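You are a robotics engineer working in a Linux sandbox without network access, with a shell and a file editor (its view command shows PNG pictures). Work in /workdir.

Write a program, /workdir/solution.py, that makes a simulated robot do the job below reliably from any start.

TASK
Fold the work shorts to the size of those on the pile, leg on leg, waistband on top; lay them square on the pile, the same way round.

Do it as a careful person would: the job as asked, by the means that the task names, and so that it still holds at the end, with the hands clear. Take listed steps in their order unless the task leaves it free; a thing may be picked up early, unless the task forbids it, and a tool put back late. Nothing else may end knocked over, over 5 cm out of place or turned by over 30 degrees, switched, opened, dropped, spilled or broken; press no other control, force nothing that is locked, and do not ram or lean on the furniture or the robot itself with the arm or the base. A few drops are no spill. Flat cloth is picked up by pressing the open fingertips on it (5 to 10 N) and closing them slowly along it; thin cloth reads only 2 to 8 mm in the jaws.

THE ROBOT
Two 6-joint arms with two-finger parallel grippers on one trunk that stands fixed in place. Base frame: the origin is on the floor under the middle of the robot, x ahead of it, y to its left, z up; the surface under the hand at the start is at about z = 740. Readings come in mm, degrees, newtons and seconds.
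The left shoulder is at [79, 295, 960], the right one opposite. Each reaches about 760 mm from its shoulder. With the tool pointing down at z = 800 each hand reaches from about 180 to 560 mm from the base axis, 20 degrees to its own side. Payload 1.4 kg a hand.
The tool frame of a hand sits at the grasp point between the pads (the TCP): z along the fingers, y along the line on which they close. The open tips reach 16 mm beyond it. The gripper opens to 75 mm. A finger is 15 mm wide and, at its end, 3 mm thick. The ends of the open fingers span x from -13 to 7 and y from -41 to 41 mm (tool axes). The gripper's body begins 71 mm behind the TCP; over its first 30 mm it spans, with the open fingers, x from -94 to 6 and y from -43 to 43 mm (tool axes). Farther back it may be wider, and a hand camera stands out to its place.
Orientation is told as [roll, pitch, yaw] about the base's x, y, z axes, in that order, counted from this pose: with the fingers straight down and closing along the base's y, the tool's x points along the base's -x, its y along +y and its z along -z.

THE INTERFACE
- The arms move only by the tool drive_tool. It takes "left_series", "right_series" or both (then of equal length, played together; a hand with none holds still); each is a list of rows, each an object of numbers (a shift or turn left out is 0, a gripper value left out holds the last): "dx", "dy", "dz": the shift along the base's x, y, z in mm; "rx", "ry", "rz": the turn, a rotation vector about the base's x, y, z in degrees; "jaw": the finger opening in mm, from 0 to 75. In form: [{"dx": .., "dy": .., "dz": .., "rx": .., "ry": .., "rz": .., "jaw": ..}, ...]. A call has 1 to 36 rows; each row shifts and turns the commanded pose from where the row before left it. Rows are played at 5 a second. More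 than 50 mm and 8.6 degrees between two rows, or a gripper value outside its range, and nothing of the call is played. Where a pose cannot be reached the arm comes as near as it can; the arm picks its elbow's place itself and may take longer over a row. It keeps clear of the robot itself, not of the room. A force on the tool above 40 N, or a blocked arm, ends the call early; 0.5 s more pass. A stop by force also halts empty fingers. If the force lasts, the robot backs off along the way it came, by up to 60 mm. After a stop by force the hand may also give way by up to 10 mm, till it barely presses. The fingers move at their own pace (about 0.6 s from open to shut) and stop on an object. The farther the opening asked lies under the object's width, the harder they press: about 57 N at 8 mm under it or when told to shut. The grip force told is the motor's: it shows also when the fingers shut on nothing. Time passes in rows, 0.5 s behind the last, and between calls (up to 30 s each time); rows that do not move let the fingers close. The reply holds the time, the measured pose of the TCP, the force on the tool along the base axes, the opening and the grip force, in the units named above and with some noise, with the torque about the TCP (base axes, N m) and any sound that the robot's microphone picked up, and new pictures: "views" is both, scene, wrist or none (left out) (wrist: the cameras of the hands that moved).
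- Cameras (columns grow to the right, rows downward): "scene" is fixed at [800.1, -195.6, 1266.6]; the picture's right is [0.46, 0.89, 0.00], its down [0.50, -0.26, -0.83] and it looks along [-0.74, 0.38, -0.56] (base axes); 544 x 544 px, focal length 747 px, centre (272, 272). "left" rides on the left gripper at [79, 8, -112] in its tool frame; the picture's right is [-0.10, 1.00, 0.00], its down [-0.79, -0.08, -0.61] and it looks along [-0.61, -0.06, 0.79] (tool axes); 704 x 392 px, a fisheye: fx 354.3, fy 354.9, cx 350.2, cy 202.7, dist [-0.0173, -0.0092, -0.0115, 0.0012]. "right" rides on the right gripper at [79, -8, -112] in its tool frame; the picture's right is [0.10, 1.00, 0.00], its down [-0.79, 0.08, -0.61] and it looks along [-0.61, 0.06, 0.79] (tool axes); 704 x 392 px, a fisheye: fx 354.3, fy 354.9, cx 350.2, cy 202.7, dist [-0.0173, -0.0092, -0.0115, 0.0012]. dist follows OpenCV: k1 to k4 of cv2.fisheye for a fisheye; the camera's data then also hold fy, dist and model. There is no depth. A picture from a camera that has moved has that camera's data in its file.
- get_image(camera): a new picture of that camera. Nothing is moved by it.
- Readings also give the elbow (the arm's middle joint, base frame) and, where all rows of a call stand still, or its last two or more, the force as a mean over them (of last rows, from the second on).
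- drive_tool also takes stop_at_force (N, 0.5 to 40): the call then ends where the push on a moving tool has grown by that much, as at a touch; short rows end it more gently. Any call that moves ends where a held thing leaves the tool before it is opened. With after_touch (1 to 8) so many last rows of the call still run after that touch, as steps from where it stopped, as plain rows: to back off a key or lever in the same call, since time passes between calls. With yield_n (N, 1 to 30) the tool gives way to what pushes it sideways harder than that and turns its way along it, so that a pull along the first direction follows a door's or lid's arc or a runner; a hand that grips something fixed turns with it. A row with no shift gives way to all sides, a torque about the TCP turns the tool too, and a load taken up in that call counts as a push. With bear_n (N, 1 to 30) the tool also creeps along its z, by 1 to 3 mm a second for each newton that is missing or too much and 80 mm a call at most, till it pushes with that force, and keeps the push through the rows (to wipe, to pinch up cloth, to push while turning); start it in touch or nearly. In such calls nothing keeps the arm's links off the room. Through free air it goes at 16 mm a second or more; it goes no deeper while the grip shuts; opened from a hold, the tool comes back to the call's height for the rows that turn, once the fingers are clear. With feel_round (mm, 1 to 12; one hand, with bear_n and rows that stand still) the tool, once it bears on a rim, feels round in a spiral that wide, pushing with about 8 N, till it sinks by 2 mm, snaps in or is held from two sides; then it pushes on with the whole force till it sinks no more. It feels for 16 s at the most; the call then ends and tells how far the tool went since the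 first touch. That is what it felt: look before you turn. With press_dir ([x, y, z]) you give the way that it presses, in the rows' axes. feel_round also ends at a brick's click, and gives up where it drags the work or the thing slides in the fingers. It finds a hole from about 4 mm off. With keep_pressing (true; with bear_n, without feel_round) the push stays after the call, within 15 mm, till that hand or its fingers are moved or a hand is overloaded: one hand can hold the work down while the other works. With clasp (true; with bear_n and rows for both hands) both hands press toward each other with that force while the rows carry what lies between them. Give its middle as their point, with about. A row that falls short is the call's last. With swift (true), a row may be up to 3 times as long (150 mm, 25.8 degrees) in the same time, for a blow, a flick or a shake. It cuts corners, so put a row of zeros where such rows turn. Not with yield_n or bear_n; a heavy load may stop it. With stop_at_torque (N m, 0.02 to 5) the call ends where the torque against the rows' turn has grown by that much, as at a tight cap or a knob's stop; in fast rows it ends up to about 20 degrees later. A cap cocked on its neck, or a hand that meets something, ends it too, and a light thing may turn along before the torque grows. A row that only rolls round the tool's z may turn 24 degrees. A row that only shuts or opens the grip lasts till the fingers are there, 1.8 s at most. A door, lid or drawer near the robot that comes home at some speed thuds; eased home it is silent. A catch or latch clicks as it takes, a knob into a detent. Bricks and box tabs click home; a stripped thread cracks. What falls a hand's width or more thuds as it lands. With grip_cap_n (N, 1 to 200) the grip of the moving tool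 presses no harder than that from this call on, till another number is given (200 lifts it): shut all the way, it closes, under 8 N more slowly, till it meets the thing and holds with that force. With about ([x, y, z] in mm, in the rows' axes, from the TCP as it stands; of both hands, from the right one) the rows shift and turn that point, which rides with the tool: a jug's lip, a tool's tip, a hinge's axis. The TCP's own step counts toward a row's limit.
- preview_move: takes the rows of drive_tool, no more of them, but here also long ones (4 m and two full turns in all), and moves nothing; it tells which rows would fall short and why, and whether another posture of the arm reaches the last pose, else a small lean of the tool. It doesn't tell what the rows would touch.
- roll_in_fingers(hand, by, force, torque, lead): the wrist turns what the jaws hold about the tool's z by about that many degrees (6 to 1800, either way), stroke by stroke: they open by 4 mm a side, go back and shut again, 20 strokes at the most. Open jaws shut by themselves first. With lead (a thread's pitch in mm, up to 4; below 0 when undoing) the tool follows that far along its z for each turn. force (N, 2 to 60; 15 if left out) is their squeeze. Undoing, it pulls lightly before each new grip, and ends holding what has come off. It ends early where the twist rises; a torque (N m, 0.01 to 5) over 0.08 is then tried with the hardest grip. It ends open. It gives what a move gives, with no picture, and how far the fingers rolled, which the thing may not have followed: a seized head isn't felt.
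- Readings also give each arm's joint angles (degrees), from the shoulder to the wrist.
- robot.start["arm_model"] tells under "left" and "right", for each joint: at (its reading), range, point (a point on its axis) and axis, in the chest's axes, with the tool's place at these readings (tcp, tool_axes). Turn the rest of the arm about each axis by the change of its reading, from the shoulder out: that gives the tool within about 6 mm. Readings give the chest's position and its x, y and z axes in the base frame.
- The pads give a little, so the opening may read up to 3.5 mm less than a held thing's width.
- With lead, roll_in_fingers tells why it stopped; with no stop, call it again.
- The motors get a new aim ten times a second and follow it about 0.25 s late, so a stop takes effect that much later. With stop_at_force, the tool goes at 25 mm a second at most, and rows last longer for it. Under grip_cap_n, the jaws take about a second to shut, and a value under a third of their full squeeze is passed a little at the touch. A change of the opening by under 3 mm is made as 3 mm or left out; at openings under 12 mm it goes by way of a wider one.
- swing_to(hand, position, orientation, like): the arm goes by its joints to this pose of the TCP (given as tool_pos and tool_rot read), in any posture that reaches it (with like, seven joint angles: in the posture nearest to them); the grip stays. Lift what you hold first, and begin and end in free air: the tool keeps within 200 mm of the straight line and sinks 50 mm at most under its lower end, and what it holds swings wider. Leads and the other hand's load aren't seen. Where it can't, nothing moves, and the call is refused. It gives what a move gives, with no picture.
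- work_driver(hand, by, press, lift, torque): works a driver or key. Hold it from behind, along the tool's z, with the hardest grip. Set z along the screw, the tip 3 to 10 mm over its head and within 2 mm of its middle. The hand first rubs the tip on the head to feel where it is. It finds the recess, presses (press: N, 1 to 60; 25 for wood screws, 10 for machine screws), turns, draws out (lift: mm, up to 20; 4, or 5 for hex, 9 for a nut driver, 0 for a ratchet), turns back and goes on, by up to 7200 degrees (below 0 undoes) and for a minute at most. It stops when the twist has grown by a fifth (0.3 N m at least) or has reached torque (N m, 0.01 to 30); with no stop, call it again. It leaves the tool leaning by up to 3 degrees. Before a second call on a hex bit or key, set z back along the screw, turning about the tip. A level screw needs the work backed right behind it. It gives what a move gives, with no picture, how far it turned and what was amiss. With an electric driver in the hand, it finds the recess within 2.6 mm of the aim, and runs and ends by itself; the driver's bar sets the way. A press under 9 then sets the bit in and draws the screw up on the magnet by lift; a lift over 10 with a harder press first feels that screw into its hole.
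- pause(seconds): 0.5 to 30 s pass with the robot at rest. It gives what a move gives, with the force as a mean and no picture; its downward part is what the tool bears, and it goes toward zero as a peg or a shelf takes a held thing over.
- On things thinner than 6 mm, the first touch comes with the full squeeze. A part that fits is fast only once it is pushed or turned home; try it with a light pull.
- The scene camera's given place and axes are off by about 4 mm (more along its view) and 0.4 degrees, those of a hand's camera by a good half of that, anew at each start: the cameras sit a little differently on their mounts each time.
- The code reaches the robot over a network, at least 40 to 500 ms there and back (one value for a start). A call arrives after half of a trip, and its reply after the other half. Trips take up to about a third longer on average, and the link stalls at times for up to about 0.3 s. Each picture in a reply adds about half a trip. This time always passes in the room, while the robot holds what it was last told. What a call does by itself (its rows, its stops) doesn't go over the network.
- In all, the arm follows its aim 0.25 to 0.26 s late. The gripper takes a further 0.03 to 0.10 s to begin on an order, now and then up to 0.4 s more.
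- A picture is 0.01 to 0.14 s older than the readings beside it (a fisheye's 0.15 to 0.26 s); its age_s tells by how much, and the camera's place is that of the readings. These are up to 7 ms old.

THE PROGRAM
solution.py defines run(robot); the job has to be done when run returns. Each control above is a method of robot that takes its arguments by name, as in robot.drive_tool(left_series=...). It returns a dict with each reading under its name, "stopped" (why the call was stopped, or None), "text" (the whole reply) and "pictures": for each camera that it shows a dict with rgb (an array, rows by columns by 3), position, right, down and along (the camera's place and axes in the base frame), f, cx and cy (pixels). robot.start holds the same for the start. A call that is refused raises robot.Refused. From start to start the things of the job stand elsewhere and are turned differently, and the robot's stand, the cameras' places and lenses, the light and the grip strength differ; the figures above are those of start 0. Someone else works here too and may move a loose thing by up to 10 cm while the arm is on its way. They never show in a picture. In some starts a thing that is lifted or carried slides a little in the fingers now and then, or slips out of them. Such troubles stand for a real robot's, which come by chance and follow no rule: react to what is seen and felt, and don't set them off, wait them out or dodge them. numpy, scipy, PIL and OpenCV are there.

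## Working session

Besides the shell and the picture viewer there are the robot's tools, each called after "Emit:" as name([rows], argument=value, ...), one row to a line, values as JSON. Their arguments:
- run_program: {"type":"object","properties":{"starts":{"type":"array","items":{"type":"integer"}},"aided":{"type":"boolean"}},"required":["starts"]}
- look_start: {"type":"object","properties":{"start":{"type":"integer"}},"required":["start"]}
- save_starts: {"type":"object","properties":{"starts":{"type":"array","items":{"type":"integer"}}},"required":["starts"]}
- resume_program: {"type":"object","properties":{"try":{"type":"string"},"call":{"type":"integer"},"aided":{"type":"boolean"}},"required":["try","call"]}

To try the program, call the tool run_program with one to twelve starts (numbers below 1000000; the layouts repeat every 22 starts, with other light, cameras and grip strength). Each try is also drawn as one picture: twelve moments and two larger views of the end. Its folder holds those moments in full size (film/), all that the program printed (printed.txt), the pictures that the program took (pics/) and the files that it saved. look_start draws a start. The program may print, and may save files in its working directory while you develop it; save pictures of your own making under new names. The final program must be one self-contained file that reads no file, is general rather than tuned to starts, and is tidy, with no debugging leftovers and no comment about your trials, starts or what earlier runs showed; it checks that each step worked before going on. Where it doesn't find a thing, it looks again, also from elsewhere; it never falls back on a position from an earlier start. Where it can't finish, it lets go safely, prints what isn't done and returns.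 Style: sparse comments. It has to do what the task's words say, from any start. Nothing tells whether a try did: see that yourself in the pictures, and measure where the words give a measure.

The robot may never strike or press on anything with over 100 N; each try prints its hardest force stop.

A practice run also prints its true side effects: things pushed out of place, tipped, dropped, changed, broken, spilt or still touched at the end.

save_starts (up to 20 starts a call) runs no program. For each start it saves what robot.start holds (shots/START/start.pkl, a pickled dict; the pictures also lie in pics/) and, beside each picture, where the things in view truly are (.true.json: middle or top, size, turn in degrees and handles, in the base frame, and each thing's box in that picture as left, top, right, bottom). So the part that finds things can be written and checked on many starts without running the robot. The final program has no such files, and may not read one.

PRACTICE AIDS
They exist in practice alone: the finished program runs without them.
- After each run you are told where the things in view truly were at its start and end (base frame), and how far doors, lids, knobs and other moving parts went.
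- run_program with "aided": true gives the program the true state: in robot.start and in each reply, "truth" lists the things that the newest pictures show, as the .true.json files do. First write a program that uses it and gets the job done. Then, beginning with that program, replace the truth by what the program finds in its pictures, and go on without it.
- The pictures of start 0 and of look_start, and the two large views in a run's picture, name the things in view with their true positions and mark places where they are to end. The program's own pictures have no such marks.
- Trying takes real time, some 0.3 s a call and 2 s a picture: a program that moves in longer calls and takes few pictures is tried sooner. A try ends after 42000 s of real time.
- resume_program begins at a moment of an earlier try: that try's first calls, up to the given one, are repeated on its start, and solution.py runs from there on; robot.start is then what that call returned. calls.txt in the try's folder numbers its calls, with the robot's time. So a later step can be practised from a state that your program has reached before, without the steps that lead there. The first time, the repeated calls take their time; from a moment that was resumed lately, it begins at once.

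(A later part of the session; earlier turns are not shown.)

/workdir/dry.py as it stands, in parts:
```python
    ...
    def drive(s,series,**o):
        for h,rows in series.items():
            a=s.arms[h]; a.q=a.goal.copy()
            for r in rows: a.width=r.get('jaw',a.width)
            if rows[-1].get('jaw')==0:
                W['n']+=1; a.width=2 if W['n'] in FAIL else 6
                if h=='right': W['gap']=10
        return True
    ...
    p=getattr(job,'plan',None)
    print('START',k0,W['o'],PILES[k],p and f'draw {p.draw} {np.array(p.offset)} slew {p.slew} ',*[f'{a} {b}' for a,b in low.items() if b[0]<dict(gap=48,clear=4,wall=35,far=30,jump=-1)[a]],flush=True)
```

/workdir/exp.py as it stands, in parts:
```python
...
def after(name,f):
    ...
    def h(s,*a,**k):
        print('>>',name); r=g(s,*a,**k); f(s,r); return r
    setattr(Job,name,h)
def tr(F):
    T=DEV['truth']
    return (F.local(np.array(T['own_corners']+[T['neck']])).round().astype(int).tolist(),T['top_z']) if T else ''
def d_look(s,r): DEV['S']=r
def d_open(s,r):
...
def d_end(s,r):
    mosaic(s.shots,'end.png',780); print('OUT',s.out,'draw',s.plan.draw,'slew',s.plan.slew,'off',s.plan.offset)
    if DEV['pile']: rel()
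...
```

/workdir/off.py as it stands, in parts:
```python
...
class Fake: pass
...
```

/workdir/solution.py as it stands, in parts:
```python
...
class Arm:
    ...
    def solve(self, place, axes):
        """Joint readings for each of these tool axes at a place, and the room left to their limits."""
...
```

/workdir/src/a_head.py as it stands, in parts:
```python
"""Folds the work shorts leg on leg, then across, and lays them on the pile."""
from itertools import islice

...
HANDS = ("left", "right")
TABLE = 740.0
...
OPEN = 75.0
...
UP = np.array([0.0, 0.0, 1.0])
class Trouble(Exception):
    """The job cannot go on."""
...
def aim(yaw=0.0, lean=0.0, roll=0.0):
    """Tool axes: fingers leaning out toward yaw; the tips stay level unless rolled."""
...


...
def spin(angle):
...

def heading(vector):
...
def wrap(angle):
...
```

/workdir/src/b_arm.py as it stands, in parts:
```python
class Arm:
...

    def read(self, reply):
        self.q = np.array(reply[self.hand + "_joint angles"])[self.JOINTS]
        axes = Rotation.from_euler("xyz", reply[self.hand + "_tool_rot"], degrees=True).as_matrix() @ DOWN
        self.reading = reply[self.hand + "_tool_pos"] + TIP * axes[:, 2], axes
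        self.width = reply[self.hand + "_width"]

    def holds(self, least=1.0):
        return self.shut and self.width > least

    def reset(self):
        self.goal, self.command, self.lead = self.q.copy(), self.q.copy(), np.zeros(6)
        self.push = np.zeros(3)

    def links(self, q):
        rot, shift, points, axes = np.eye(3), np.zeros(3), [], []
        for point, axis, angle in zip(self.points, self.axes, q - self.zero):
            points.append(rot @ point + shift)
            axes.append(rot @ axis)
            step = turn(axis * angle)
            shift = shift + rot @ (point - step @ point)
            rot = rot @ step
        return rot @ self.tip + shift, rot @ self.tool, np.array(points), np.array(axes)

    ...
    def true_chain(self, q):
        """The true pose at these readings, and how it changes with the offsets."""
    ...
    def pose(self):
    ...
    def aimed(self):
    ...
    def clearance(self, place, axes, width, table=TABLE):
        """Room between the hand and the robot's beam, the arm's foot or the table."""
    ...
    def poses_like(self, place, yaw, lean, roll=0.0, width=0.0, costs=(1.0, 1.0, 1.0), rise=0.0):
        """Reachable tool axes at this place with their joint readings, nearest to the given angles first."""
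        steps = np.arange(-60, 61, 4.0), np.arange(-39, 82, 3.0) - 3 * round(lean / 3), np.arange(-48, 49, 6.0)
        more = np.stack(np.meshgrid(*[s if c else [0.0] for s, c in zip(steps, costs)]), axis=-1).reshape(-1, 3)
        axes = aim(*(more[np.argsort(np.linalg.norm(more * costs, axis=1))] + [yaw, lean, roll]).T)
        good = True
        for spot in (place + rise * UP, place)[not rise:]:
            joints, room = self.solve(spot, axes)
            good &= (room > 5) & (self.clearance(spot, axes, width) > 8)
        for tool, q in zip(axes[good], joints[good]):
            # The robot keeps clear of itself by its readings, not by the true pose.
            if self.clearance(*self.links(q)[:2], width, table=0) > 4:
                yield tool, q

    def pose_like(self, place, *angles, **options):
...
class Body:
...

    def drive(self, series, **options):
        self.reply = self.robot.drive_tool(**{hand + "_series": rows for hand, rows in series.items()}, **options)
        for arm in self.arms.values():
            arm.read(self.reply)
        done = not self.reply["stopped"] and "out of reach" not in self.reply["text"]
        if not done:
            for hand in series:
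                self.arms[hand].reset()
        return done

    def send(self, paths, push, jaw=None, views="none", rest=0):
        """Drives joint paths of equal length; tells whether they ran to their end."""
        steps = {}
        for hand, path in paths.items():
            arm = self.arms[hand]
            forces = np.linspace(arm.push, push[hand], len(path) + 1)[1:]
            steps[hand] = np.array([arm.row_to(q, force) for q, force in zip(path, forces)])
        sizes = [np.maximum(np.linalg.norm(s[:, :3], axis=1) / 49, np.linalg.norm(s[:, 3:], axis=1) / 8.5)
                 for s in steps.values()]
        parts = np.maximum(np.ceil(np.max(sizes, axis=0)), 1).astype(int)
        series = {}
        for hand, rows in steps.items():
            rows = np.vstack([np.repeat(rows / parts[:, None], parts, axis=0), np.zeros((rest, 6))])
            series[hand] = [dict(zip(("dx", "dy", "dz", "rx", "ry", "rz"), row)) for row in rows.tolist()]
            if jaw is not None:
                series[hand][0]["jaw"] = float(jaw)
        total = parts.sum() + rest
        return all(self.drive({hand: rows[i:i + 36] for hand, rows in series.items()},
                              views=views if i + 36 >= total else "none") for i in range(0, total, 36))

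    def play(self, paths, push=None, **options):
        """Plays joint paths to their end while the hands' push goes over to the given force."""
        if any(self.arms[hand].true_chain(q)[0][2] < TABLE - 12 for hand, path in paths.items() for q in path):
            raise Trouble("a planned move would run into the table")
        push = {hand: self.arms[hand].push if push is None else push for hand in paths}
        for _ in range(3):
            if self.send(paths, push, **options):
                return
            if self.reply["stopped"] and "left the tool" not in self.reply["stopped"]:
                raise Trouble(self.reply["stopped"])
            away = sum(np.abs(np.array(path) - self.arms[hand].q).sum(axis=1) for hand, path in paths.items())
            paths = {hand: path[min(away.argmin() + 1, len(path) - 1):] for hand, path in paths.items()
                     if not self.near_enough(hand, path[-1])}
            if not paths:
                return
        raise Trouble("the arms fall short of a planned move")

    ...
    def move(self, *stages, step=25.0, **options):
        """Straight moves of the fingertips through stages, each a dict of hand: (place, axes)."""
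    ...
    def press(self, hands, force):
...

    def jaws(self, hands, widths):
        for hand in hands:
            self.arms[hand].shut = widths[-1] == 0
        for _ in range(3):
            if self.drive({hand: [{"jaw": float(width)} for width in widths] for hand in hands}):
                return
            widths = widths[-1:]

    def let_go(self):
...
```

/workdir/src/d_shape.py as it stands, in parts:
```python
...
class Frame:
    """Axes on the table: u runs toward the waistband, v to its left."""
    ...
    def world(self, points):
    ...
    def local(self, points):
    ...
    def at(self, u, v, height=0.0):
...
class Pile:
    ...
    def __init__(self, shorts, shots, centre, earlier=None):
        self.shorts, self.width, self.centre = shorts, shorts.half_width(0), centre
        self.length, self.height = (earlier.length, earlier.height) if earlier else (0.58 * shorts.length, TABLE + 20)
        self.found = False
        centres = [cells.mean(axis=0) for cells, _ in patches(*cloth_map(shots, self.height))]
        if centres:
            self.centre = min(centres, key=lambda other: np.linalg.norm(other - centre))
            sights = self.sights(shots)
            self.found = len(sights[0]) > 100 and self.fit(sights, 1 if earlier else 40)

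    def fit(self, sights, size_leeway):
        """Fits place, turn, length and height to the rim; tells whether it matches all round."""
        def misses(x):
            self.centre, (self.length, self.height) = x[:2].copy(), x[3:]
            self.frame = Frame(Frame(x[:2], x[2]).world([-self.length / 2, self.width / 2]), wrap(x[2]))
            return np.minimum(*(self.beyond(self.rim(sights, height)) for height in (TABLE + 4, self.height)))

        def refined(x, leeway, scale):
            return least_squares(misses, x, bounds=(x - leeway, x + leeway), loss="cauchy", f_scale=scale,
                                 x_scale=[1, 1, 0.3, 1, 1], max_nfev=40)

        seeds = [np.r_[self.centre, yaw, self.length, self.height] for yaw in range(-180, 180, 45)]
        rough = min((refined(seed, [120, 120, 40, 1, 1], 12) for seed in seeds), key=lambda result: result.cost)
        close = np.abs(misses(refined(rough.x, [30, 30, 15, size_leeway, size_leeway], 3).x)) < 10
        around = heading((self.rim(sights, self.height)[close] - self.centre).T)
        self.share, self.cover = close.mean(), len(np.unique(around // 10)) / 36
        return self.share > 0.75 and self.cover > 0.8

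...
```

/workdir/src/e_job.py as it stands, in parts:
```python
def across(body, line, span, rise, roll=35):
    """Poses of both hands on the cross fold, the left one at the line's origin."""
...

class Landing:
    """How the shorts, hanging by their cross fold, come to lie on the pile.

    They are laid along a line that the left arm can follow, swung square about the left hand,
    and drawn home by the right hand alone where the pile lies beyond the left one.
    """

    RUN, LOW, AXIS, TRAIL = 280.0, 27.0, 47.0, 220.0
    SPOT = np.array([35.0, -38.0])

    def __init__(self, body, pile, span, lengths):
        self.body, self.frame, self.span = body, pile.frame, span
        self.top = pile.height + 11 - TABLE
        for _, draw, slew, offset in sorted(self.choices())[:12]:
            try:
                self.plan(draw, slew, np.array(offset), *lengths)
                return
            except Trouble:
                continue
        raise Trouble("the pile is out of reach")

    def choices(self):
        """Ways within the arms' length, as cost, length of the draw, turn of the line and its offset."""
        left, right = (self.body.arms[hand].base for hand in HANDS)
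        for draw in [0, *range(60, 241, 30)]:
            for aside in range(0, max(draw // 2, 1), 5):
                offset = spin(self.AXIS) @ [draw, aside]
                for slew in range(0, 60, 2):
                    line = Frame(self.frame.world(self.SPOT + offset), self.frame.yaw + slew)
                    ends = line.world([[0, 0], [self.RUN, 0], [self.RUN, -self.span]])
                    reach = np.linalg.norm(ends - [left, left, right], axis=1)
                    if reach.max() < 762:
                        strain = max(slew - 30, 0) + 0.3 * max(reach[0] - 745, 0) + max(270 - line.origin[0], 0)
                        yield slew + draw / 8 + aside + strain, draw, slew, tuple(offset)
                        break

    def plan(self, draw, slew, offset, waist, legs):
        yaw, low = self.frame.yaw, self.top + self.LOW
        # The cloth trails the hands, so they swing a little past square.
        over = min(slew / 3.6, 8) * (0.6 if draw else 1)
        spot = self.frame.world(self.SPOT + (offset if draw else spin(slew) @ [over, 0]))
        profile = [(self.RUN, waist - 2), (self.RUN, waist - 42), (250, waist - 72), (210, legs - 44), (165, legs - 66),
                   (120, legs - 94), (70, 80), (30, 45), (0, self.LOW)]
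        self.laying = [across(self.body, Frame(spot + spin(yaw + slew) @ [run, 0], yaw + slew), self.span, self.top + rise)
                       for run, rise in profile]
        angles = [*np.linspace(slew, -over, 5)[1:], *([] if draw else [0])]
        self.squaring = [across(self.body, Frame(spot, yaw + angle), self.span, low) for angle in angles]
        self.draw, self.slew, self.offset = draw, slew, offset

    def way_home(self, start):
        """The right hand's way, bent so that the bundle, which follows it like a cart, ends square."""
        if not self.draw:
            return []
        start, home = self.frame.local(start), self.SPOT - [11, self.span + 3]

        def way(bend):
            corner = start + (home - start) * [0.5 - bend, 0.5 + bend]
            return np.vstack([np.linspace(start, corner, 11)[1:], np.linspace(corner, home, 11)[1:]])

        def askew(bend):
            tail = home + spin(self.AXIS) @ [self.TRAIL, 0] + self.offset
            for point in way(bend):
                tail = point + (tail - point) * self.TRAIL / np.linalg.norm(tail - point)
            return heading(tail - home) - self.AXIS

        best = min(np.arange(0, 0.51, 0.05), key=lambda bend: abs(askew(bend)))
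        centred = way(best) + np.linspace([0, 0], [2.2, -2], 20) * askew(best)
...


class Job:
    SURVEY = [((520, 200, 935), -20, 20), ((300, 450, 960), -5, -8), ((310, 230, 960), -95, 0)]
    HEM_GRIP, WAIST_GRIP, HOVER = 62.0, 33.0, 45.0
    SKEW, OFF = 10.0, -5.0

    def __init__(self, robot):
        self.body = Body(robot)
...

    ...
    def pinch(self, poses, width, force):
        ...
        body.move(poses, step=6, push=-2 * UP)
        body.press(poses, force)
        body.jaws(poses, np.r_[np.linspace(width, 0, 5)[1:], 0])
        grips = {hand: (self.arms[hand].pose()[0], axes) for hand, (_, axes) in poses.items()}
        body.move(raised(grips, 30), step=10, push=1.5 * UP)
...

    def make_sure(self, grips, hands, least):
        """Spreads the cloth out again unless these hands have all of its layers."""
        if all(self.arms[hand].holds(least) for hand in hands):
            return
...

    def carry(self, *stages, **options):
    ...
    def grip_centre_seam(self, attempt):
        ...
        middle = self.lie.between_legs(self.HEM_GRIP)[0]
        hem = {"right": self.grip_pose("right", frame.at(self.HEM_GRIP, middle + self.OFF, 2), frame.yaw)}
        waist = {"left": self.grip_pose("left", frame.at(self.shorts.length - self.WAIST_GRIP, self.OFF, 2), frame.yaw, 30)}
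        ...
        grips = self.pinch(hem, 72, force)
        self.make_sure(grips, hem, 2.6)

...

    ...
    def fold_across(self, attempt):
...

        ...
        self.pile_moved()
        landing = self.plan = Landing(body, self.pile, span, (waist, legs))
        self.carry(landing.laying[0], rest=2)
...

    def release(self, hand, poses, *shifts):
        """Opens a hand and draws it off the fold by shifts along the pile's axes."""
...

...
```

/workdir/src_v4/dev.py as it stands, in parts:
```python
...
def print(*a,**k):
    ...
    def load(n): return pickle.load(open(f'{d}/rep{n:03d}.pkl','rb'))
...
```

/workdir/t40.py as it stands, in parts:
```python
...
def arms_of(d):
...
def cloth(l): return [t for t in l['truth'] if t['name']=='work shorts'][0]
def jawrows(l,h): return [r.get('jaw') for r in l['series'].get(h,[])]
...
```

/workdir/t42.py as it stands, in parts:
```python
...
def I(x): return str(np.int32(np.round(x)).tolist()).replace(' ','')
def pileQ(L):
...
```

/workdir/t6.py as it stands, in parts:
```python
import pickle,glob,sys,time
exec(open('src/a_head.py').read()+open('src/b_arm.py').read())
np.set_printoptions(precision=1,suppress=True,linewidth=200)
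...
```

```bash
cd /workdir && cat > t47.py <<'E'
exec(open('t42.py').read().split("if __name__=='__main__':\n for")[0])
import re
D=[]
for n,d in enumerate(sys.argv[1:]):
    L=pickle.load(open(d+'/log.pkl','rb')); A=arms_of(d)
    ks=[i for i,l in enumerate(L) if jawrows(l,'left')==[20,35]]
    if not ks: continue
    k=ks[0]; e=[i for i,l in enumerate(L) if jawrows(l,'right')==[20,35]][0]; Q=pileQ(L); P=[]
    if e-k<4 or d[-3:] in('111','115'): continue
    for i in range(k+1,e):
        l=L[i]; a=A['right']; a.read(l); t=cloth(l); P.append(np.r_[Q.local(a.pose()[0]),Q.local(t['neck']),Q.local(np.array(t['own_corners'])[:2].mean(0)),Q.local(a.true_chain(l['st']['right'][0])[0])])
    l=L[k-1]; g={h:Q.local(A[h].true_chain(l['st'][h][0])[0]) for h in HANDS}; l=L[k-2]; g0={h:Q.local(A[h].true_chain(l['st'][h][0])[0]) for h in HANDS}
    D.append((d[14:],np.array(P),g,heading(g0['left']-g0['right'])-90))
def cart(h,path,T):
    tail=path[0]+spin(h)@[T,0]
    for a,b in zip(path,path[1:]):
        for p in np.linspace(a,b,8)[1:]: tail=p+(tail-p)*T/np.linalg.norm(tail-p)
    return heading(tail-path[-1])
def res(x): return np.array([cart(heading(P[0,2:4]-P[0,:2])+x[1],P[:,:2],x[0])+x[2]-heading(P[-1,2:4]-P[-1,:2]) for _,P,g,s in D])
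f=least_squares(res,[220,0,0]); print(f.x,f.fun,f.fun.std())
def res2(x): return np.array([cart(x[1]+x[3]*(heading(g['left']-g['right'])-90),P[:,6:8],x[0])+x[2]-heading(P[-1,2:4]-P[-1,:2]) for _,P,g,s in D])
f=least_squares(lambda x:np.r_[res2(x),(x[0]-225)/10,x[2]/2],[220,46,0,0]); print(f.x,f.fun,f.fun.std())
for n,P,g,s in D: print(n,round(s),I(P[-1,:2]-P[-1,6:8]),'head',round(heading(P[-1,2:4]-P[-1,:2]),1),round(heading(P[-1,4:6]-P[-1,:2]),1))
for d in sys.argv[1:]:
    m=re.findall(r'PILE \[ *(\S+) +(\S+) *\] (\S+) L (\d+)',open(d+'/out.txt').read())
    if m and '022' in d:
        x,y,a,l=map(float,m[-1]); F=Frame(Frame([x,y],a).world([-l/2,158]),a); Q=pileQ(pickle.load(open(d+'/log.pkl','rb'))); print(d[14:],Q.local(F.world([[30,-262],[270,0]])).ravel(),round(a-Q.yaw,1))
E
python3 t47.py runs/02[0-2]_*
```

```text
[203.7   3.7  -2.9] [ 0.9 -1.2  1.4  1.3 -0.1  0.3  0.6 -0.1  1.4  0.4  0.1 -0.9 -2.8 -0.5  0.6  0.1 -1.9  0.5] 1.1021535297908185
[226.7  51.1  -2.2   0.4] [ 0.6 -0.3  0.5 -0.5  1.1  0.1  1.1 -1.3 -0.   0.3  0.1 -0.1 -1.8  1.5  0.8  0.9 -3.6  1.2  0.2 -1.1] 1.1672274950344432
113 43 [2,3] head 48.1 -15.7
116 1 [-1,-1] head 46.7 -14.7
119 44 [3,8] head 50.4 -17.6
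130 35 [1,3] head 48.9 -16.6
133 31 [6,17] head 44.5 -21.6
135 42 [3,3] head 48.1 -14.2
137 4 [6,11] head 44.8 -20.7
141 40 [3,9] head 51.4 -12.7
144 14 [0,4] head 47.4 -26.3
147 19 [1,-1] head 45.8 -17.4
148 4 [0,3] head 44.8 -18.3
150 24 [2,4] head 46.6 -18.9
156 7 [1,1] head 47.9 -16.5
157 40 [2,6] head 46.5 -18.3
163 39 [-3,7] head 58.1 -6.7
165 25 [7,9] head 45.0 -22.3
174 33 [3,7] head 51.9 -17.5
175 21 [5,14] head 45.8 -20.3
155 [  27.6 -251.   273.5    5.5] -1.3
156 [  29.6 -254.4  273.7    3.8] -0.9
157 [  24.1 -258.8  272.2   -4.4] -1.8
158 [  31.3 -255.6  275.4    2.6] -0.9
161 [  30.9 -255.7  274.1    3.3] -0.7
163 [  32.3 -257.5  278.6   -1.5] -1.4
164 [  31.8 -252.2  279.     3. ] -1.6
165 [  30.3 -254.1  275.8    2.8] -1.2
173 [  26.7 -253.6  273.9    1.6] -1.6
174 [  29.5 -253.6  275.     3.3] -1.2
175 [  33.8 -250.9  280.1    5.2] -1.4
```

```bash
cd /workdir && cp -r src src_v5 && python3 - <<'E'
import re
p='src/e_job.py'; s=open(p).read()
a=s.index('class Landing:'); b=s.index('class Job:')
s=s[:a]+'''class Landing:
    """How the shorts, hanging by their cross fold, come to lie on the pile.

    They are laid partly on the pile along a line that the left arm can follow, swung square
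    about the left hand, and drawn home by the right hand alone, which they follow like a cart.
    """

    RUN, LOW, REACH = 280.0, 27.0, 762.0
    DRAWBAR, DIAGONAL, LAG = 227.0, 49.0, 2.0

    def __init__(self, body, pile, home, span, lengths):
        self.body, self.frame, self.home, self.span = body, pile.frame, np.array(home), span
        self.top = pile.height + 11 - TABLE
        for _, *choice in sorted(self.choices(), key=lambda choice: choice[0])[:20]:
            try:
                self.plan(*choice, *lengths)
                return
            except Trouble:
                continue
        raise Trouble("the pile is out of reach")

    def choices(self):
        """Ways within the arms' length: cost, end of the laying line, its turn after the swing, and the way home."""
        left, right = (self.body.arms[hand].base for hand in HANDS)
        for draw in range(60, 271, 15):
            for aside in range(-20, draw // 2, 5):
                start = self.home + spin(self.DIAGONAL) @ [draw, aside]
                for slew in range(0, 60, 2):
                    # The cloth trails the hands, so they swing a little past square.
                    past = -min(slew / 6, 5)
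                    line = Frame(self.frame.world(start + spin(past) @ [0, self.span]), self.frame.yaw + slew)
                    ends = line.world([[0, 0], [self.RUN, 0], [self.RUN, -self.span]])
                    spare = self.REACH - np.linalg.norm(ends - [left, left, right], axis=1)
                    if spare.min() > 0:
                        strain = max(slew - 30, 0) + 0.3 * max(17 - spare[0], 0) + max(270 - line.origin[0], 0)
                        detour, way = min((self.way_home(start, bend) for bend in np.arange(-0.3, 0.8, 0.1)), key=lambda x: x[0])
                        yield slew + draw / 8 + strain + detour, line, self.frame.yaw + past, way
                        break

    def way_home(self, start, bend):
        """A bent way for the right hand, and its cost, which grows if the shorts would end askew."""
        corner = start + (self.home - start) * [0.5 - bend, 0.5 + bend]
        way = np.vstack([np.linspace(start, corner, 11)[1:], np.linspace(corner, self.home, 11)[1:]])
        axle = start + spin(self.DIAGONAL + self.LAG) @ [self.DRAWBAR, 0]
        for point in way:
            axle = point + (axle - point) * self.DRAWBAR / np.linalg.norm(axle - point)
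        return 12 * abs(heading(axle - self.home) - self.DIAGONAL) + 50 * bend ** 2, way[4::5]

    def plan(self, line, swung, way, waist, legs):
        low = self.top + self.LOW
        profile = [(self.RUN, waist - 2), (self.RUN, waist - 42), (250, waist - 72), (210, legs - 44), (165, legs - 66),
                   (120, legs - 94), (70, 80), (30, 45), (0, self.LOW)]
        self.laying = [across(self.body, Frame(line.world([run, 0]), line.yaw), self.span, self.top + rise)
                       for run, rise in profile]
        self.squaring = [across(self.body, Frame(line.origin, yaw), self.span, low) for yaw in np.linspace(line.yaw, swung, 5)[1:]]
        self.drawing = [self.drawn_to(self.frame.at(*point, low)) for point in way]
        self.info = line.origin, wrap(line.yaw - self.frame.yaw), self.frame.local(self.squaring[-1]["right"][0]) - self.home, way[1] - self.home

    def drawn_to(self, place):
        return {"right": self.body.arms["right"].pose_like(place, self.frame.yaw - 90, 0, 35, width=35, costs=(1, 1, 0.5))}


'''+s[b:]
a=s.index('        landing = self.plan = Landing'); b=s.index('    def release(')
s=s[:a]+'''        home = self.HOME + [0, half.local(grips["right"][0])[1]]
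        landing = self.plan = Landing(body, self.pile, home, span, (waist, legs))
        self.carry(landing.laying[0], rest=2)
        self.left_to_do = "the folded shorts do not lie square on the pile"
        body.move(*landing.laying[1:-3], step=20)
        body.move(*landing.laying[-3:], step=20, push=0.4 * UP)
        body.move(*landing.squaring, step=12)
        self.release("left", landing.squaring[-1], [-12, 45, 18], [0, 90, 110])
        self.draw_home(landing)
        self.release("right", landing.drawing[-1], [-35, 0, 22], [-35, 20, 110])

    def draw_home(self, landing):
        arm = self.arms["right"]
        for stage in landing.drawing:
            goal = stage["right"][0]
            pull = goal - arm.aimed()[0]
            self.carry(stage, step=12, push=pull / np.linalg.norm(pull) + 0.4 * UP)
        for _ in range(2):
            short = (goal - arm.pose()[0]) * [1, 1, 0]
            if np.linalg.norm(short) > 4:
                self.carry(landing.drawn_to(arm.aimed()[0] + 0.8 * np.clip(short, -15, 15)))

'''+s[b:]
s=s.replace('''    SKEW, OFF = 10.0, -5.0
''','''    SKEW, OFF, HEM_OFF = 10.0, -5.0, 2.0
    HOME = np.array([27.0, -16.0])
''').replace('middle + self.OFF','middle + self.HEM_OFF')
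s=s.replace('''    def make_sure(self, grips, hands, least):
        """Spreads the cloth out again unless these hands have all of its layers."""
        if all(self.arms[hand].holds(least) for hand in hands):''','''    def make_sure(self, grips, hands, least, most=OPEN):
        """Spreads the cloth out again unless the opening of these hands fits the layers that they are to hold."""
        if all(self.arms[hand].holds(least) and self.arms[hand].width < most for hand in hands):''')
s=s.replace("self.make_sure(grips, hem, 2.6)","self.make_sure(grips, hem, 2.6, 6 + 3 * attempt)")
s=s.replace('''        body.press(poses, force)
        body.jaws(poses, np.r_[np.linspace(width, 0, 5)[1:], 0])
''','''        for _ in range(3):
            body.press(poses, force)
            if body.jaws(poses, np.r_[np.linspace(width, 0, 5)[1:], 0], tries=1):
                break
            width = min(self.arms[hand].width for hand in poses)
''')
open(p,'w').write(s)

p='src/b_arm.py'; s=open(p).read()
s=s.replace('''            # The robot keeps clear of itself by its readings, not by the true pose.
            if self.clearance(*self.links(q)[:2], width, table=0) > 4:''','''            # The robot keeps clear of itself by its command, which lies lower while the hand presses.
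            tip, told = self.links(q)[:2]
            if self.clearance(tip - 20 * UP, told, width, table=0) > 0:''')
s=s.replace('''    def jaws(self, hands, widths):
        for hand in hands:
            self.arms[hand].shut = widths[-1] == 0
        for _ in range(3):
            if self.drive({hand: [{"jaw": float(width)} for width in widths] for hand in hands}):
                return
            widths = widths[-1:]
''','''    def jaws(self, hands, widths, tries=3):
        for hand in hands:
            self.arms[hand].shut = widths[-1] == 0
        for _ in range(tries):
            if self.drive({hand: [{"jaw": float(width)} for width in widths] for hand in hands}):
                return True
            widths = widths[-1:]
        return False
''')
open(p,'w').write(s)

p='src/d_shape.py'; s=open(p).read()
s=s.replace("self.fit(sights, 1 if earlier else 40)","self.fit(sights, 1 if earlier else 40) > (0.45 if earlier else 0.8)")
s=s.replace('''tells whether it matches all round."""''','''gives the share of its round that matches."""''')
s=s.replace("return self.share > 0.75 and self.cover > 0.8","return self.cover if self.share > 0.75 else 0")
open(p,'w').write(s)

p='dry.py'; s=open(p).read()
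s=s.replace("p and f'draw {p.draw} {np.array(p.offset)} slew {p.slew} '","*(np.round(x) for x in (p.info if p else []))")
open(p,'w').write(s)
p='exp.py'; s=open(p).read()
s=s.replace("""        print('>>',name); r=g(s,*a,**k); f(s,r); return r""","""        print('>>',name)
        try: r=g(s,*a,**k)
        except Trouble:
            if name in('inspect','find_halved'): f(s,None)
            raise
        f(s,r); return r""").replace("'draw',s.plan.draw,'slew',s.plan.slew,'off',s.plan.offset","*(np.round(x) for x in s.plan.info),s.plan.home")
open(p,'w').write(s)
E
(N=1 python3 dry.py 0 1 2 3 4 5 6 7 8 9 10 > tmp/d1.txt &  N=1 python3 dry.py 11 12 13 14 15 16 17 18 19 20 21 > tmp/d2.txt; wait); cat tmp/d1.txt tmp/d2.txt
```

```text
Once more: the fingers missed some of the cloth.
START 0 [190.  80.] (331, -448, -99) [ 306. -283.] 18.0 [43. 42.] [30. 13.]
Once more: the fingers missed some of the cloth.
START 1 [241. -68.] (464, -594, -81) [ 452. -315.] 30.0 [113. 160.] [90. 32.]
Once more: the fingers missed some of the cloth.
START 2 [190. -21.] (338, -514, -86) [ 289. -334.] 10.0 [63. 65.] [38. 26.]
Once more: the fingers missed some of the cloth.
START 3 [194. -25.] (446, -542, -95) [ 448. -344.] 46.0 [69. 79.] [48. 24.]
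Once more: the fingers missed some of the cloth.
START 4 [189. -20.] (412, -527, -80) [ 347. -352.] 16.0 [63. 65.] [38. 26.]
Once more: the fingers missed some of the cloth.
START 5 [188. -23.] (372, -531, -76) [ 292. -363.] 6.0 [63. 65.] [38. 26.]
Once more: the fingers missed some of the cloth.
START 6 [192.  84.] (320, -429, -90) [ 275. -246.] 0.0 [63. 65.] [38. 26.]
Once more: the fingers missed some of the cloth.
START 7 [190. -19.] (433, -532, -96) [ 404. -371.] 44.0 [43. 42.] [30. 13.]
Once more: the fingers missed some of the cloth.
START 8 [187. -23.] (372, -511, -86) [ 327. -335.] 16.0 [63. 65.] [38. 26.]
Once more: the fingers missed some of the cloth.
START 9 [238. -70.] (437, -601, -93) [ 458. -326.] 44.0 [ 95. 156.] [95.  0.]
Once more: the fingers missed some of the cloth.
START 10 [188. -21.] (422, -550, -102) [ 442. -356.] 54.0 [69. 79.] [48. 24.]
Once more: the fingers missed some of the cloth.
START 11 [190. -67.] (457, -582, -79) [ 434. -343.] 28.0 [108. 125.] [65. 50.]
Once more: the fingers missed some of the cloth.
START 12 [190.  82.] (361, -455, -94) [ 318. -292.] 16.0 [43. 42.] [30. 13.]
Once more: the fingers missed some of the cloth.
START 13 [194. -26.] (429, -529, -85) [ 371. -370.] 28.0 [43. 42.] [30. 13.]
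Once more: the fingers missed some of the cloth.
START 14 [191. -22.] (426, -531, -88) [ 376. -374.] 32.0 [43. 42.] [30. 13.]
Once more: the fingers missed some of the cloth.
START 15 [187. -22.] (315, -536, -96) [ 281. -372.] 26.0 [43. 42.] [30. 13.]
Once more: the fingers missed some of the cloth.
START 16 [189. -19.] (318, -520, -86) [ 268. -341.] 8.0 [63. 65.] [38. 26.]
Once more: the fingers missed some of the cloth.
START 17 [242.  31.] (410, -508, -93) [ 372. -347.] 34.0 [43. 42.] [30. 13.]
Once more: the fingers missed some of the cloth.
START 18 [189. -72.] (374, -576, -91) [ 351. -394.] 34.0 [63. 65.] [38. 26.]
Once more: the fingers missed some of the cloth.
START 19 [189. -18.] (350, -551, -106) [ 352. -385.] 48.0 [43. 42.] [30. 13.]
Once more: the fingers missed some of the cloth.
START 20 [189. -18.] (405, -562, -92) [ 396. -368.] 38.0 [69. 79.] [48. 24.]
Once more: the fingers missed some of the cloth.
START 21 [191. -17.] (396, -558, -82) [ 335. -396.] 24.0 [53. 53.] [32. 21.]
```

```bash
cd /workdir && sed -i "s/a.width=2 if W\['n'\] in FAIL else 6/a.width=2 if W['n'] in FAIL else 5/" dry.py && python3 - <<'E'
p='src/b_arm.py'; s=open(p).read()
a=s.index('    def drive(self'); b=s.index('    def send(')
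s=s[:a]+'''    def read(self, reply):
        self.reply = reply
        for arm in self.arms.values():
            arm.read(reply)

    def drive(self, series, **options):
        self.read(self.robot.drive_tool(**{hand + "_series": rows for hand, rows in series.items()}, **options))
        if not self.reply["stopped"] and "out of reach" not in self.reply["text"]:
            return True
        for hand in series:
            self.arms[hand].reset()
            if not self.reply["stopped"]:
                self.stay(hand)
        return False

    def stay(self, hand):
        """Makes the measured pose the commanded one, as a stop does."""
        with suppress(self.robot.Refused):
            self.robot.swing_to(hand=hand, position=self.reply[hand + "_tool_pos"], orientation=self.reply[hand + "_tool_rot"],
                                like=self.reply[hand + "_joint angles"])

'''+s[b:]
open(p,'w').write(s)
p='src/a_head.py'; s=open(p).read()
s=s.replace("from itertools import islice","from contextlib import suppress\nfrom itertools import islice")
open(p,'w').write(s)
E
cat > tmp/sync.py <<'E'
def run(robot):
    b=Body(robot); a=b.arms['right']
    sw=robot.swing_to
    class R:
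        Refused=robot.Refused
        def drive_tool(s,**k): return robot.drive_tool(**k)
        def swing_to(s,**k):
            try: r=sw(**k)
            except Exception as e: print('REFUSED',e); raise
            print('SWING',k,r['text'].replace('\n',' | ')[-900:]); return r
    b.robot=R()
    def tour():
        for p in ([350,-50,900],[300,0,850],[330,-30,800],[300,0,800]): b.move({'right':(np.array(p,float),aim())})
    tour()
    for k in range(2):
        try: b.move({'right':(np.array([215,0,770.]),aim(0,10))},push=-4*UP*k)
        except Trouble as e: print('TR',e)
        b.move({'right':(np.array([300,0,800.]),aim())},push=0*UP)
        tour()
E
cat src/[a-e]_*.py src/dev.py tmp/sync.py > solution.py
```

```text
(no output)
```

Emit:
run_program(starts=[1], aided=true)

```text
start 1: the program crashed; ended at 8 s after 7 calls; force stops 0; side effects: none; picture: runs/023_start1/film.png
truly, at the start (base frame, mm): work shorts middle [478.0, -70.0, 743.0], its own corners (two of the hem, then the upper outer ends) [[240.0, 247.0, 747.0], [240.0, -387.0, 746.0], [720.0, -268.0, 747.0], [719.0, 125.0, 751.0]], the middle of its top edge [720.0, -70.0, 742.0], 100% lying open
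truly, at the end (base frame, mm): work shorts middle [478.0, -70.0, 743.0], its own corners (two of the hem, then the upper outer ends) [[240.0, 247.0, 747.0], [240.0, -387.0, 746.0], [720.0, -268.0, 747.0], [719.0, 125.0, 751.0]], the middle of its top edge [720.0, -70.0, 742.0], 100% lying open
Traceback (most recent call last):
  File "solution.py", line 1216, in run
    tour()
    ~~~~^^
  File "solution.py", line 1215, in tour
    for p in ([350,-50,900],[300,0,850],[330,-30,800],[300,0,800]): b.move({'right':(np.array(p,float),aim())})
                                                                    ~~~~~~^^^^^^^^^^^^^^^^^^^^^^^^^^^^^^^^^^^^^
  File "solution.py", line 324, in move
    self.play({hand: path[1:] for hand, path in paths.items()}, **options)
    ~~~~~~~~~^^^^^^^^^^^^^^^^^^^^^^^^^^^^^^^^^^^^^^^^^^^^^^^^^^^^^^^^^^^^^
  File "solution.py", line 301, in play
    raise Trouble("the arms fall short of a planned move")
<run_path>.Trouble: the arms fall short of a planned move
```

```bash
cd /workdir && grep -v '^   T' runs/023_start1/out.txt | cut -c1-900
```

```text
#1 t 1.9 real 1 rows 6 gap 35 
    r [348.7 -48.2 903.1] err[-1.4  1.7  3.1][ 0.5 -0.   0.8] F[-4.4, -3.4, -1.4] w74.9 g0.1
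SWING {'hand': 'right', 'position': [336.6, -37.2, 905.9], 'orientation': [0.0, 0.0, 0.1], 'like': [39.4, 33.3, 0.0, 78.4, 68.3, 90.0, 39.2]} t: 4.3 | left_tool_pos: [260.5, 87.2, 1010.3] | left_tool_rot: [0.4, -0.5, -0.5] | left_contact_force: [-0.4, 0.5, 0.4] | left_ft_torque: [0.0, 0.04, 0.0] | left_width: 74.9 | left_finger_force: 0.0 | left_joint angles: [41.4, 11.7, 0.0, 84.7, 83.4, 90.6, 40.9] | left_elbow: [115.1, 251.0, 1219.1] | right_tool_pos: [336.5, -37.3, 904.9] | right_tool_rot: [0.1, 0.1, -0.1] | right_contact_force: [-0.3, -0.9, 0.3] | right_ft_torque: [0.0, 0.03, 0.02] | right_width: 74.9 | right_finger_force: 0.1 | right_joint angles: [39.3, 33.2, 0.0, 78.6, 68.1, 89.9, 39.4] | right_elbow: [187.0, -196.0, 1180.9] | chest position: [-0.1, -0.0, 960.1] | chest axes: [[1.0, 0.0, 0.0], [0.0, 1.0, 0.0], [0.0, 0.0, 1.0]]
#2 t 3.3 real 3 rows 4 gap 20 
    r [336.4 -36.9 889.6] err[ 36.3 -36.9  39.6][0.  0.  0.2] F[1.5, 0.9, 1.8] w74.9 g0.2
    !! right hand out of reach, approached as far as the arm can: row 2 (row 2: the arm would meet the other arm; short by 24.0 mm and 0.0 degrees)
SWING {'hand': 'right', 'position': [336.4, -37.1, 904.9], 'orientation': [0.1, 0.1, -0.1], 'like': [39.3, 33.2, 0.0, 78.6, 68.1, 89.9, 39.4]} t: 6.2 | left_tool_pos: [260.5, 87.2, 1010.3] | left_tool_rot: [0.4, -0.5, -0.5] | left_contact_force: [0.0, 0.1, -0.4] | left_ft_torque: [-0.01, 0.02, 0.03] | left_width: 74.9 | left_finger_force: 0.0 | left_joint angles: [41.4, 11.7, 0.0, 84.7, 83.4, 90.6, 40.9] | left_elbow: [115.1, 251.0, 1219.1] | right_tool_pos: [336.6, -37.3, 904.9] | right_tool_rot: [0.1, 0.1, -0.1] | right_contact_force: [-0.9, -0.1, -0.2] | right_ft_torque: [0.02, 0.0, -0.01] | right_width: 74.9 | right_finger_force: 0.0 | right_joint angles: [39.3, 33.2, 0.0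, 78.6, 68.1, 89.9, 39.4] | right_elbow: [187.0, -196.0, 1180.9] | chest position: [-0.1, -0.0, 960.1] | chest axes: [[1.0, 0.0, 0.0], [0.0, 1.0, 0.0], [0.0, 0.0, 1.0]]
#3 t 5.2 real 4 rows 3 gap 21 
    r [336.7 -36.9 889.4] err[ 36.6 -37.   39.4][ 0.1 -0.  -0.1] F[0.8, 1.1, 0.5] w74.9 g0.0
    !! right hand out of reach, approached as far as the arm can: row 1 (row 1: the arm would meet the other arm; short by 28.0 mm and 1.0 degrees)
SWING {'hand': 'right', 'position': [336.3, -37.0, 904.9], 'orientation': [0.1, 0.0, -0.1], 'like': [39.3, 33.2, 0.0, 78.7, 68.1, 89.9, 39.4]} t: 8.3 | left_tool_pos: [260.5, 87.2, 1010.3] | left_tool_rot: [0.4, -0.5, -0.5] | left_contact_force: [-0.5, -0.7, 0.8] | left_ft_torque: [0.0, -0.01, 0.01] | left_width: 74.9 | left_finger_force: 0.2 | left_joint angles: [41.4, 11.7, 0.0, 84.7, 83.4, 90.6, 40.9] | left_elbow: [115.1, 251.0, 1219.1] | right_tool_pos: [336.5, -37.2, 904.9] | right_tool_rot: [0.1, 0.1, -0.1] | right_contact_force: [1.2, 0.4, 1.3] | right_ft_torque: [-0.04, 0.0, 0.02] | right_width: 74.9 | right_finger_force: 0.1 | right_joint angles: [39.3, 33.2, 0.0, 78.6, 68.1, 89.9, 39.4] | right_elbow: [187.0, -196.0, 1180.9] | chest position: [-0.1, -0.0, 960.1] | chest axes: [[1.0, 0.0, 0.0], [0.0, 1.0, 0.0], [0.0, 0.0, 1.0]]
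#4 t 7.2 real 6 rows 3 gap 21 
    r [336.3 -37.3 889. ] err[ 36.2 -37.3  39. ][ 0.1  0.1 -0.1] F[1.3, 0.5, 0.1] w74.9 g0.1
    !! right hand out of reach, approached as far as the arm can: row 1 (row 1: the arm would meet the other arm; short by 23.0 mm and 0.0 degrees)
```

```bash
cd /workdir && sed -i "s/^    tour()$/    b.swing({'left':(np.array([300,450,960.]),aim())}); tour()/" tmp/sync.py && cat src/[a-e]_*.py src/dev.py tmp/sync.py > solution.py
```

```text
(no output)
```

Emit:
run_program(starts=[1], aided=true)

```text
start 1: the program ran to its end; ended at 28 s after 17 calls; force stops 0; side effects: none; picture: runs/024_start1/film.png
truly, at the start (base frame, mm): work shorts middle [478.0, -70.0, 743.0], its own corners (two of the hem, then the upper outer ends) [[240.0, 247.0, 747.0], [240.0, -387.0, 746.0], [720.0, -268.0, 747.0], [719.0, 125.0, 751.0]], the middle of its top edge [720.0, -70.0, 742.0], 100% lying open
truly, at the end (base frame, mm): work shorts middle [478.0, -70.0, 743.0], its own corners (two of the hem, then the upper outer ends) [[240.0, 247.0, 747.0], [240.0, -387.0, 746.0], [720.0, -268.0, 747.0], [719.0, 125.0, 751.0]], the middle of its top edge [720.0, -70.0, 742.0], 100% lying open
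```

```bash
cd /workdir && grep -v '^   T' runs/024_start1/out.txt | grep -v '^#' | cut -c1-170
```

```text
    l [298.3 448.7 957.5] err[-1.7 -1.3 -2.5][-0.1  0.7  2. ] F[4.5, 3.3, 1.6] w74.9 g0.3
    r [349.2 -49.2 901.1] err[-0.9  0.7  1.1][ 0.5 -0.1  0.9] F[-4.1, -3.3, -1.4] w74.9 g0.0
    r [297.3  -3.5 853.1] err[-2.8 -3.6  3.1][-0.1  0.2  0.7] F[-0.1, 0.6, 2.0] w74.9 g0.0
    r [326.5 -34.1 802.3] err[-3.6 -4.2  2.3][-0.5  0.5 -0.8] F[0.6, 0.4, 0.5] w74.9 g0.0
    r [297.9  -1.  801.1] err[-2.2 -1.   1.1][ 0.1 -0.3  1.1] F[0.8, 0.9, 1.7] w74.9 g0.2
    r [211.1  -5.9 765.9] err[-4.  -6.  -4.1][-1.1  1.3  0.3] F[2.4, 3.1, -1.5] w74.9 g0.1
    r [306.8   5.2 801.8] err[6.7 5.2 1.8][ 1.  -2.2 -0.9] F[-3.2, -2.7, 0.2] w74.9 g0.0
    r [350.5 -47.8 893.1] err[ 0.4  2.2 -6.9][ 0.2 -0.4 -0.6] F[0.3, -0.4, -1.3] w74.9 g0.2
    r [297.9  -4.  853.5] err[-2.2 -4.1  3.5][-0.2  0.4  0.8] F[0.6, -1.1, 2.4] w74.9 g0.0
    r [324.7 -30.9 803.3] err[-5.4 -0.9  3.3][-0.4  0.6 -0.4] F[-0.4, 0.5, 1.6] w74.9 g0.0
    r [297.8   1.2 802.9] err[-2.3  1.1  2.9][ 0.3 -0.1  0.7] F[0.6, 1.3, 1.0] w74.9 g0.0
    r [204.4 -14.5 758.1] err[-10.7 -14.6 -11.9][-3.1  2.4  0.7] F[2.2, 4.1, -1.8] w74.9 g0.1
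    r [307.1   4.6 802.4] err[7.  4.5 2.4][ 1.1 -2.2 -1. ] F[-2.7, -3.8, 0.7] w74.9 g0.1
    r [352.8 -47.  893.1] err[ 2.7  3.  -6.9][-0.  -0.1 -0.6] F[-0.3, 0.3, -2.8] w74.9 g0.1
    r [297.5  -1.5 853.3] err[-2.6 -1.6  3.3][-0.1  0.1  0.5] F[-0.2, -0.4, 1.1] w74.9 g0.2
    r [324.8 -31.1 801.1] err[-5.3 -1.2  1.1][-0.3  0.4 -0.4] F[0.2, 0.1, 1.2] w74.9 g0.0
    r [298.3   1.1 800.6] err[-1.8  1.   0.6][ 0.5 -0.2  0.8] F[0.2, 0.6, 0.6] w74.9 g0.0
```

```bash
cd /workdir && sed -i "s/\[215,0,770.\]),aim(0,10)/[300,330,900.]),aim(30,20)/; s/\[300,450,960.\]/[330,260,900.]/" tmp/sync.py && cat src/[a-e]_*.py src/dev.py tmp/sync.py > solution.py
```

```text
(no output)
```

Emit:
run_program(starts=[1], aided=true)

```text
start 1: the program ran to its end; ended at 22 s after 15 calls; force stops 0; side effects: none; picture: runs/025_start1/film.png
truly, at the start (base frame, mm): work shorts middle [478.0, -70.0, 743.0], its own corners (two of the hem, then the upper outer ends) [[240.0, 247.0, 747.0], [240.0, -387.0, 746.0], [720.0, -268.0, 747.0], [719.0, 125.0, 751.0]], the middle of its top edge [720.0, -70.0, 742.0], 100% lying open
truly, at the end (base frame, mm): work shorts middle [478.0, -70.0, 743.0], its own corners (two of the hem, then the upper outer ends) [[240.0, 247.0, 747.0], [240.0, -387.0, 746.0], [720.0, -268.0, 747.0], [719.0, 125.0, 751.0]], the middle of its top edge [720.0, -70.0, 742.0], 100% lying open
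```

```bash
cd /workdir && grep -v '^   T' runs/025_start1/out.txt | grep -v '^#' | cut -c1-150
```

```text
    l [324.6 262.4 901.1] err[-5.4  2.4  1.1][0.7 1.3 1.7] F[4.8, 0.5, 0.4] w74.9 g0.3
    r [348.7 -49.7 901.1] err[-1.4  0.2  1.1][ 0.4 -0.2  0.6] F[-5.1, -3.5, -1.6] w74.9 g0.2
    r [297.   -4.6 852.5] err[-3.1 -4.7  2.5][-0.4  0.3  0.6] F[-0.1, 0.5, 2.1] w74.9 g0.0
    r [325.8 -33.9 801.6] err[-4.3 -4.   1.6][-0.7  0.5 -0.5] F[-0.1, 0.1, 1.6] w74.9 g0.1
    r [298.5  -1.2 801.2] err[-1.6 -1.3  1.2][ 0.1 -0.2  0.9] F[-0.4, 2.1, 1.6] w74.9 g0.0
TR the right hand cannot reach [300. 330. 900.]
    r [298.   -0.1 801.2] err[-2.1 -0.2  1.2][ 0.1 -0.2  0.1] F[0.5, 0.9, 1.2] w74.9 g0.1
    r [352.7 -47.4 892.8] err[ 2.6  2.5 -7.2][ 0.  -0.4 -0.6] F[-0.4, -0.1, -1.4] w74.9 g0.0
    r [295.6  -2.5 853. ] err[-4.5 -2.6  3. ][-0.4  0.1  0.7] F[-0.9, -0.3, 2.3] w74.9 g0.0
    r [328.4 -33.  802.9] err[-1.7 -3.   2.9][-0.6  0.3 -0.6] F[0.7, 0.3, 1.2] w74.9 g0.0
    r [300.9  -0.2 802.1] err[ 0.8 -0.3  2.1][ 0.2 -0.4  0.9] F[1.3, 1.5, 1.4] w74.9 g0.0
TR the right hand cannot reach [300. 330. 900.]
    r [300.7   1.2 802.1] err[0.6 1.1 2.1][ 0.2 -0.5  0.1] F[1.6, 0.8, 1.5] w74.9 g0.1
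    r [352.7 -48.7 893.4] err[ 2.6  1.3 -6.6][-0.2 -0.3 -0.7] F[-0.3, 0.7, -1.9] w74.9 g0.1
    r [298.2  -2.8 853.3] err[-1.9 -2.9  3.3][-0.3 -0.   0.5] F[0.3, 0.1, 1.4] w74.9 g0.0
    r [328.2 -32.7 802.9] err[-1.9 -2.8  2.9][-0.5  0.3 -0.6] F[-0.1, 0.6, 0.9] w74.9 g0.0
    r [300.7  -0.3 801.5] err[ 0.6 -0.3  1.5][ 0.1 -0.4  0.7] F[1.2, 1.4, 1.7] w74.9 g0.0
```

```bash
cd /workdir && sed -i "s/\[300,330,900.\]),aim(30,20)/[330,180,900.]),aim(20,10)/" tmp/sync.py && cat src/[a-e]_*.py src/dev.py tmp/sync.py > solution.py
```

```text
(no output)
```

Emit:
run_program(starts=[1], aided=true)

```text
start 1: the program ran to its end; ended at 22 s after 15 calls; force stops 0; side effects: none; picture: runs/026_start1/film.png
truly, at the start (base frame, mm): work shorts middle [478.0, -70.0, 743.0], its own corners (two of the hem, then the upper outer ends) [[240.0, 247.0, 747.0], [240.0, -387.0, 746.0], [720.0, -268.0, 747.0], [719.0, 125.0, 751.0]], the middle of its top edge [720.0, -70.0, 742.0], 100% lying open
truly, at the end (base frame, mm): work shorts middle [478.0, -70.0, 743.0], its own corners (two of the hem, then the upper outer ends) [[240.0, 247.0, 747.0], [240.0, -387.0, 746.0], [720.0, -268.0, 747.0], [719.0, 125.0, 751.0]], the middle of its top edge [720.0, -70.0, 742.0], 100% lying open
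```

```bash
cd /workdir && grep -v '^   T' runs/026_start1/out.txt | grep -v '^#' | cut -c1-150
```

```text
    l [323.9 262.2 900.3] err[-6.1  2.2  0.3][0.8 1.7 1.7] F[5.0, 0.4, 0.2] w74.9 g0.3
    r [348.7 -49.7 901.1] err[-1.4  0.2  1.1][ 0.4 -0.2  0.6] F[-4.4, -3.5, -1.4] w74.9 g0.0
    r [297.   -4.2 852. ] err[-3.1 -4.3  2. ][-0.3  0.3  0.6] F[-0.1, 0.6, 2.0] w74.9 g0.0
    r [326.3 -34.5 801.8] err[-3.8 -4.5  1.8][-0.6  0.4 -0.4] F[0.5, 0.3, 0.5] w74.9 g0.0
    r [299.5  -1.1 801.8] err[-0.6 -1.2  1.8][ 0.2 -0.3  0.8] F[0.5, 0.5, 1.9] w74.9 g0.2
TR the right hand cannot reach [330. 180. 900.]
    r [298.5   0.4 801.8] err[-1.6  0.3  1.8][ 0.2 -0.3  0.1] F[1.9, 1.6, 0.4] w74.9 g0.1
    r [352.4 -47.7 892.7] err[ 2.3  2.3 -7.3][ 0.  -0.4 -0.6] F[-0.1, 0.1, -1.2] w74.9 g0.1
    r [295.7  -2.4 853.2] err[-4.4 -2.5  3.2][-0.3 -0.   0.6] F[1.2, 0.4, 0.7] w74.9 g0.0
    r [328.4 -33.4 802.3] err[-1.7 -3.5  2.3][-0.6  0.4 -0.6] F[0.0, -0.7, 1.4] w74.9 g0.0
    r [300.5  -0.2 801.5] err[ 0.4 -0.3  1.5][ 0.1 -0.3  0.9] F[0.9, 0.7, 0.5] w74.9 g0.2
TR the right hand cannot reach [330. 180. 900.]
    r [299.9   0.9 801.5] err[-0.2  0.8  1.5][ 0.2 -0.3  0.1] F[1.8, 1.5, 0.6] w74.9 g0.1
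    r [352.7 -47.9 893.7] err[ 2.6  2.  -6.3][ 0.  -0.5 -0.5] F[0.6, 0.1, -1.9] w74.9 g0.0
    r [299.8  -2.2 852.4] err[-0.3 -2.3  2.4][-0.4  0.1  0.6] F[-0.3, -0.5, 1.9] w74.9 g0.1
    r [327.4 -31.9 802.8] err[-2.7 -1.9  2.8][-0.6  0.3 -0.6] F[-0.4, 0.7, 1.2] w74.9 g0.0
    r [300.5  -0.5 801.9] err[ 0.4 -0.6  1.9][ 0.  -0.3  0.8] F[0.8, 1.4, 1.6] w74.9 g0.1
```

```bash
cd /workdir && sed -i "s/\[330,180,900.\]),aim(20,10)/[330,180,900.]),aim(40,25)/; s/\[330,260,900.\]/[330,230,900.]/" tmp/sync.py && cat src/[a-e]_*.py src/dev.py tmp/sync.py > solution.py && python3 - <<'E'
exec(open('off.py').read())
r=Fake(); r.start=load('runs/026_start1',0); a=Body(r).arms['right']; print(a.solve(np.array([330,180,900.]),aim(40,25)))
E
```

```text
(array([[62.1, 55.8, 38.1, 62.7, 99.1, 20.2]]), array([5.3]))
```

Emit:
run_program(starts=[1], aided=true)

```text
start 1: the program ran to its end; ended at 39 s after 27 calls; force stops 0; side effects: none; picture: runs/027_start1/film.png
truly, at the start (base frame, mm): work shorts middle [478.0, -70.0, 743.0], its own corners (two of the hem, then the upper outer ends) [[240.0, 247.0, 747.0], [240.0, -387.0, 746.0], [720.0, -268.0, 747.0], [719.0, 125.0, 751.0]], the middle of its top edge [720.0, -70.0, 742.0], 100% lying open
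truly, at the end (base frame, mm): work shorts middle [478.0, -70.0, 743.0], its own corners (two of the hem, then the upper outer ends) [[240.0, 247.0, 747.0], [240.0, -387.0, 746.0], [720.0, -268.0, 747.0], [719.0, 125.0, 751.0]], the middle of its top edge [720.0, -70.0, 742.0], 100% lying open
```

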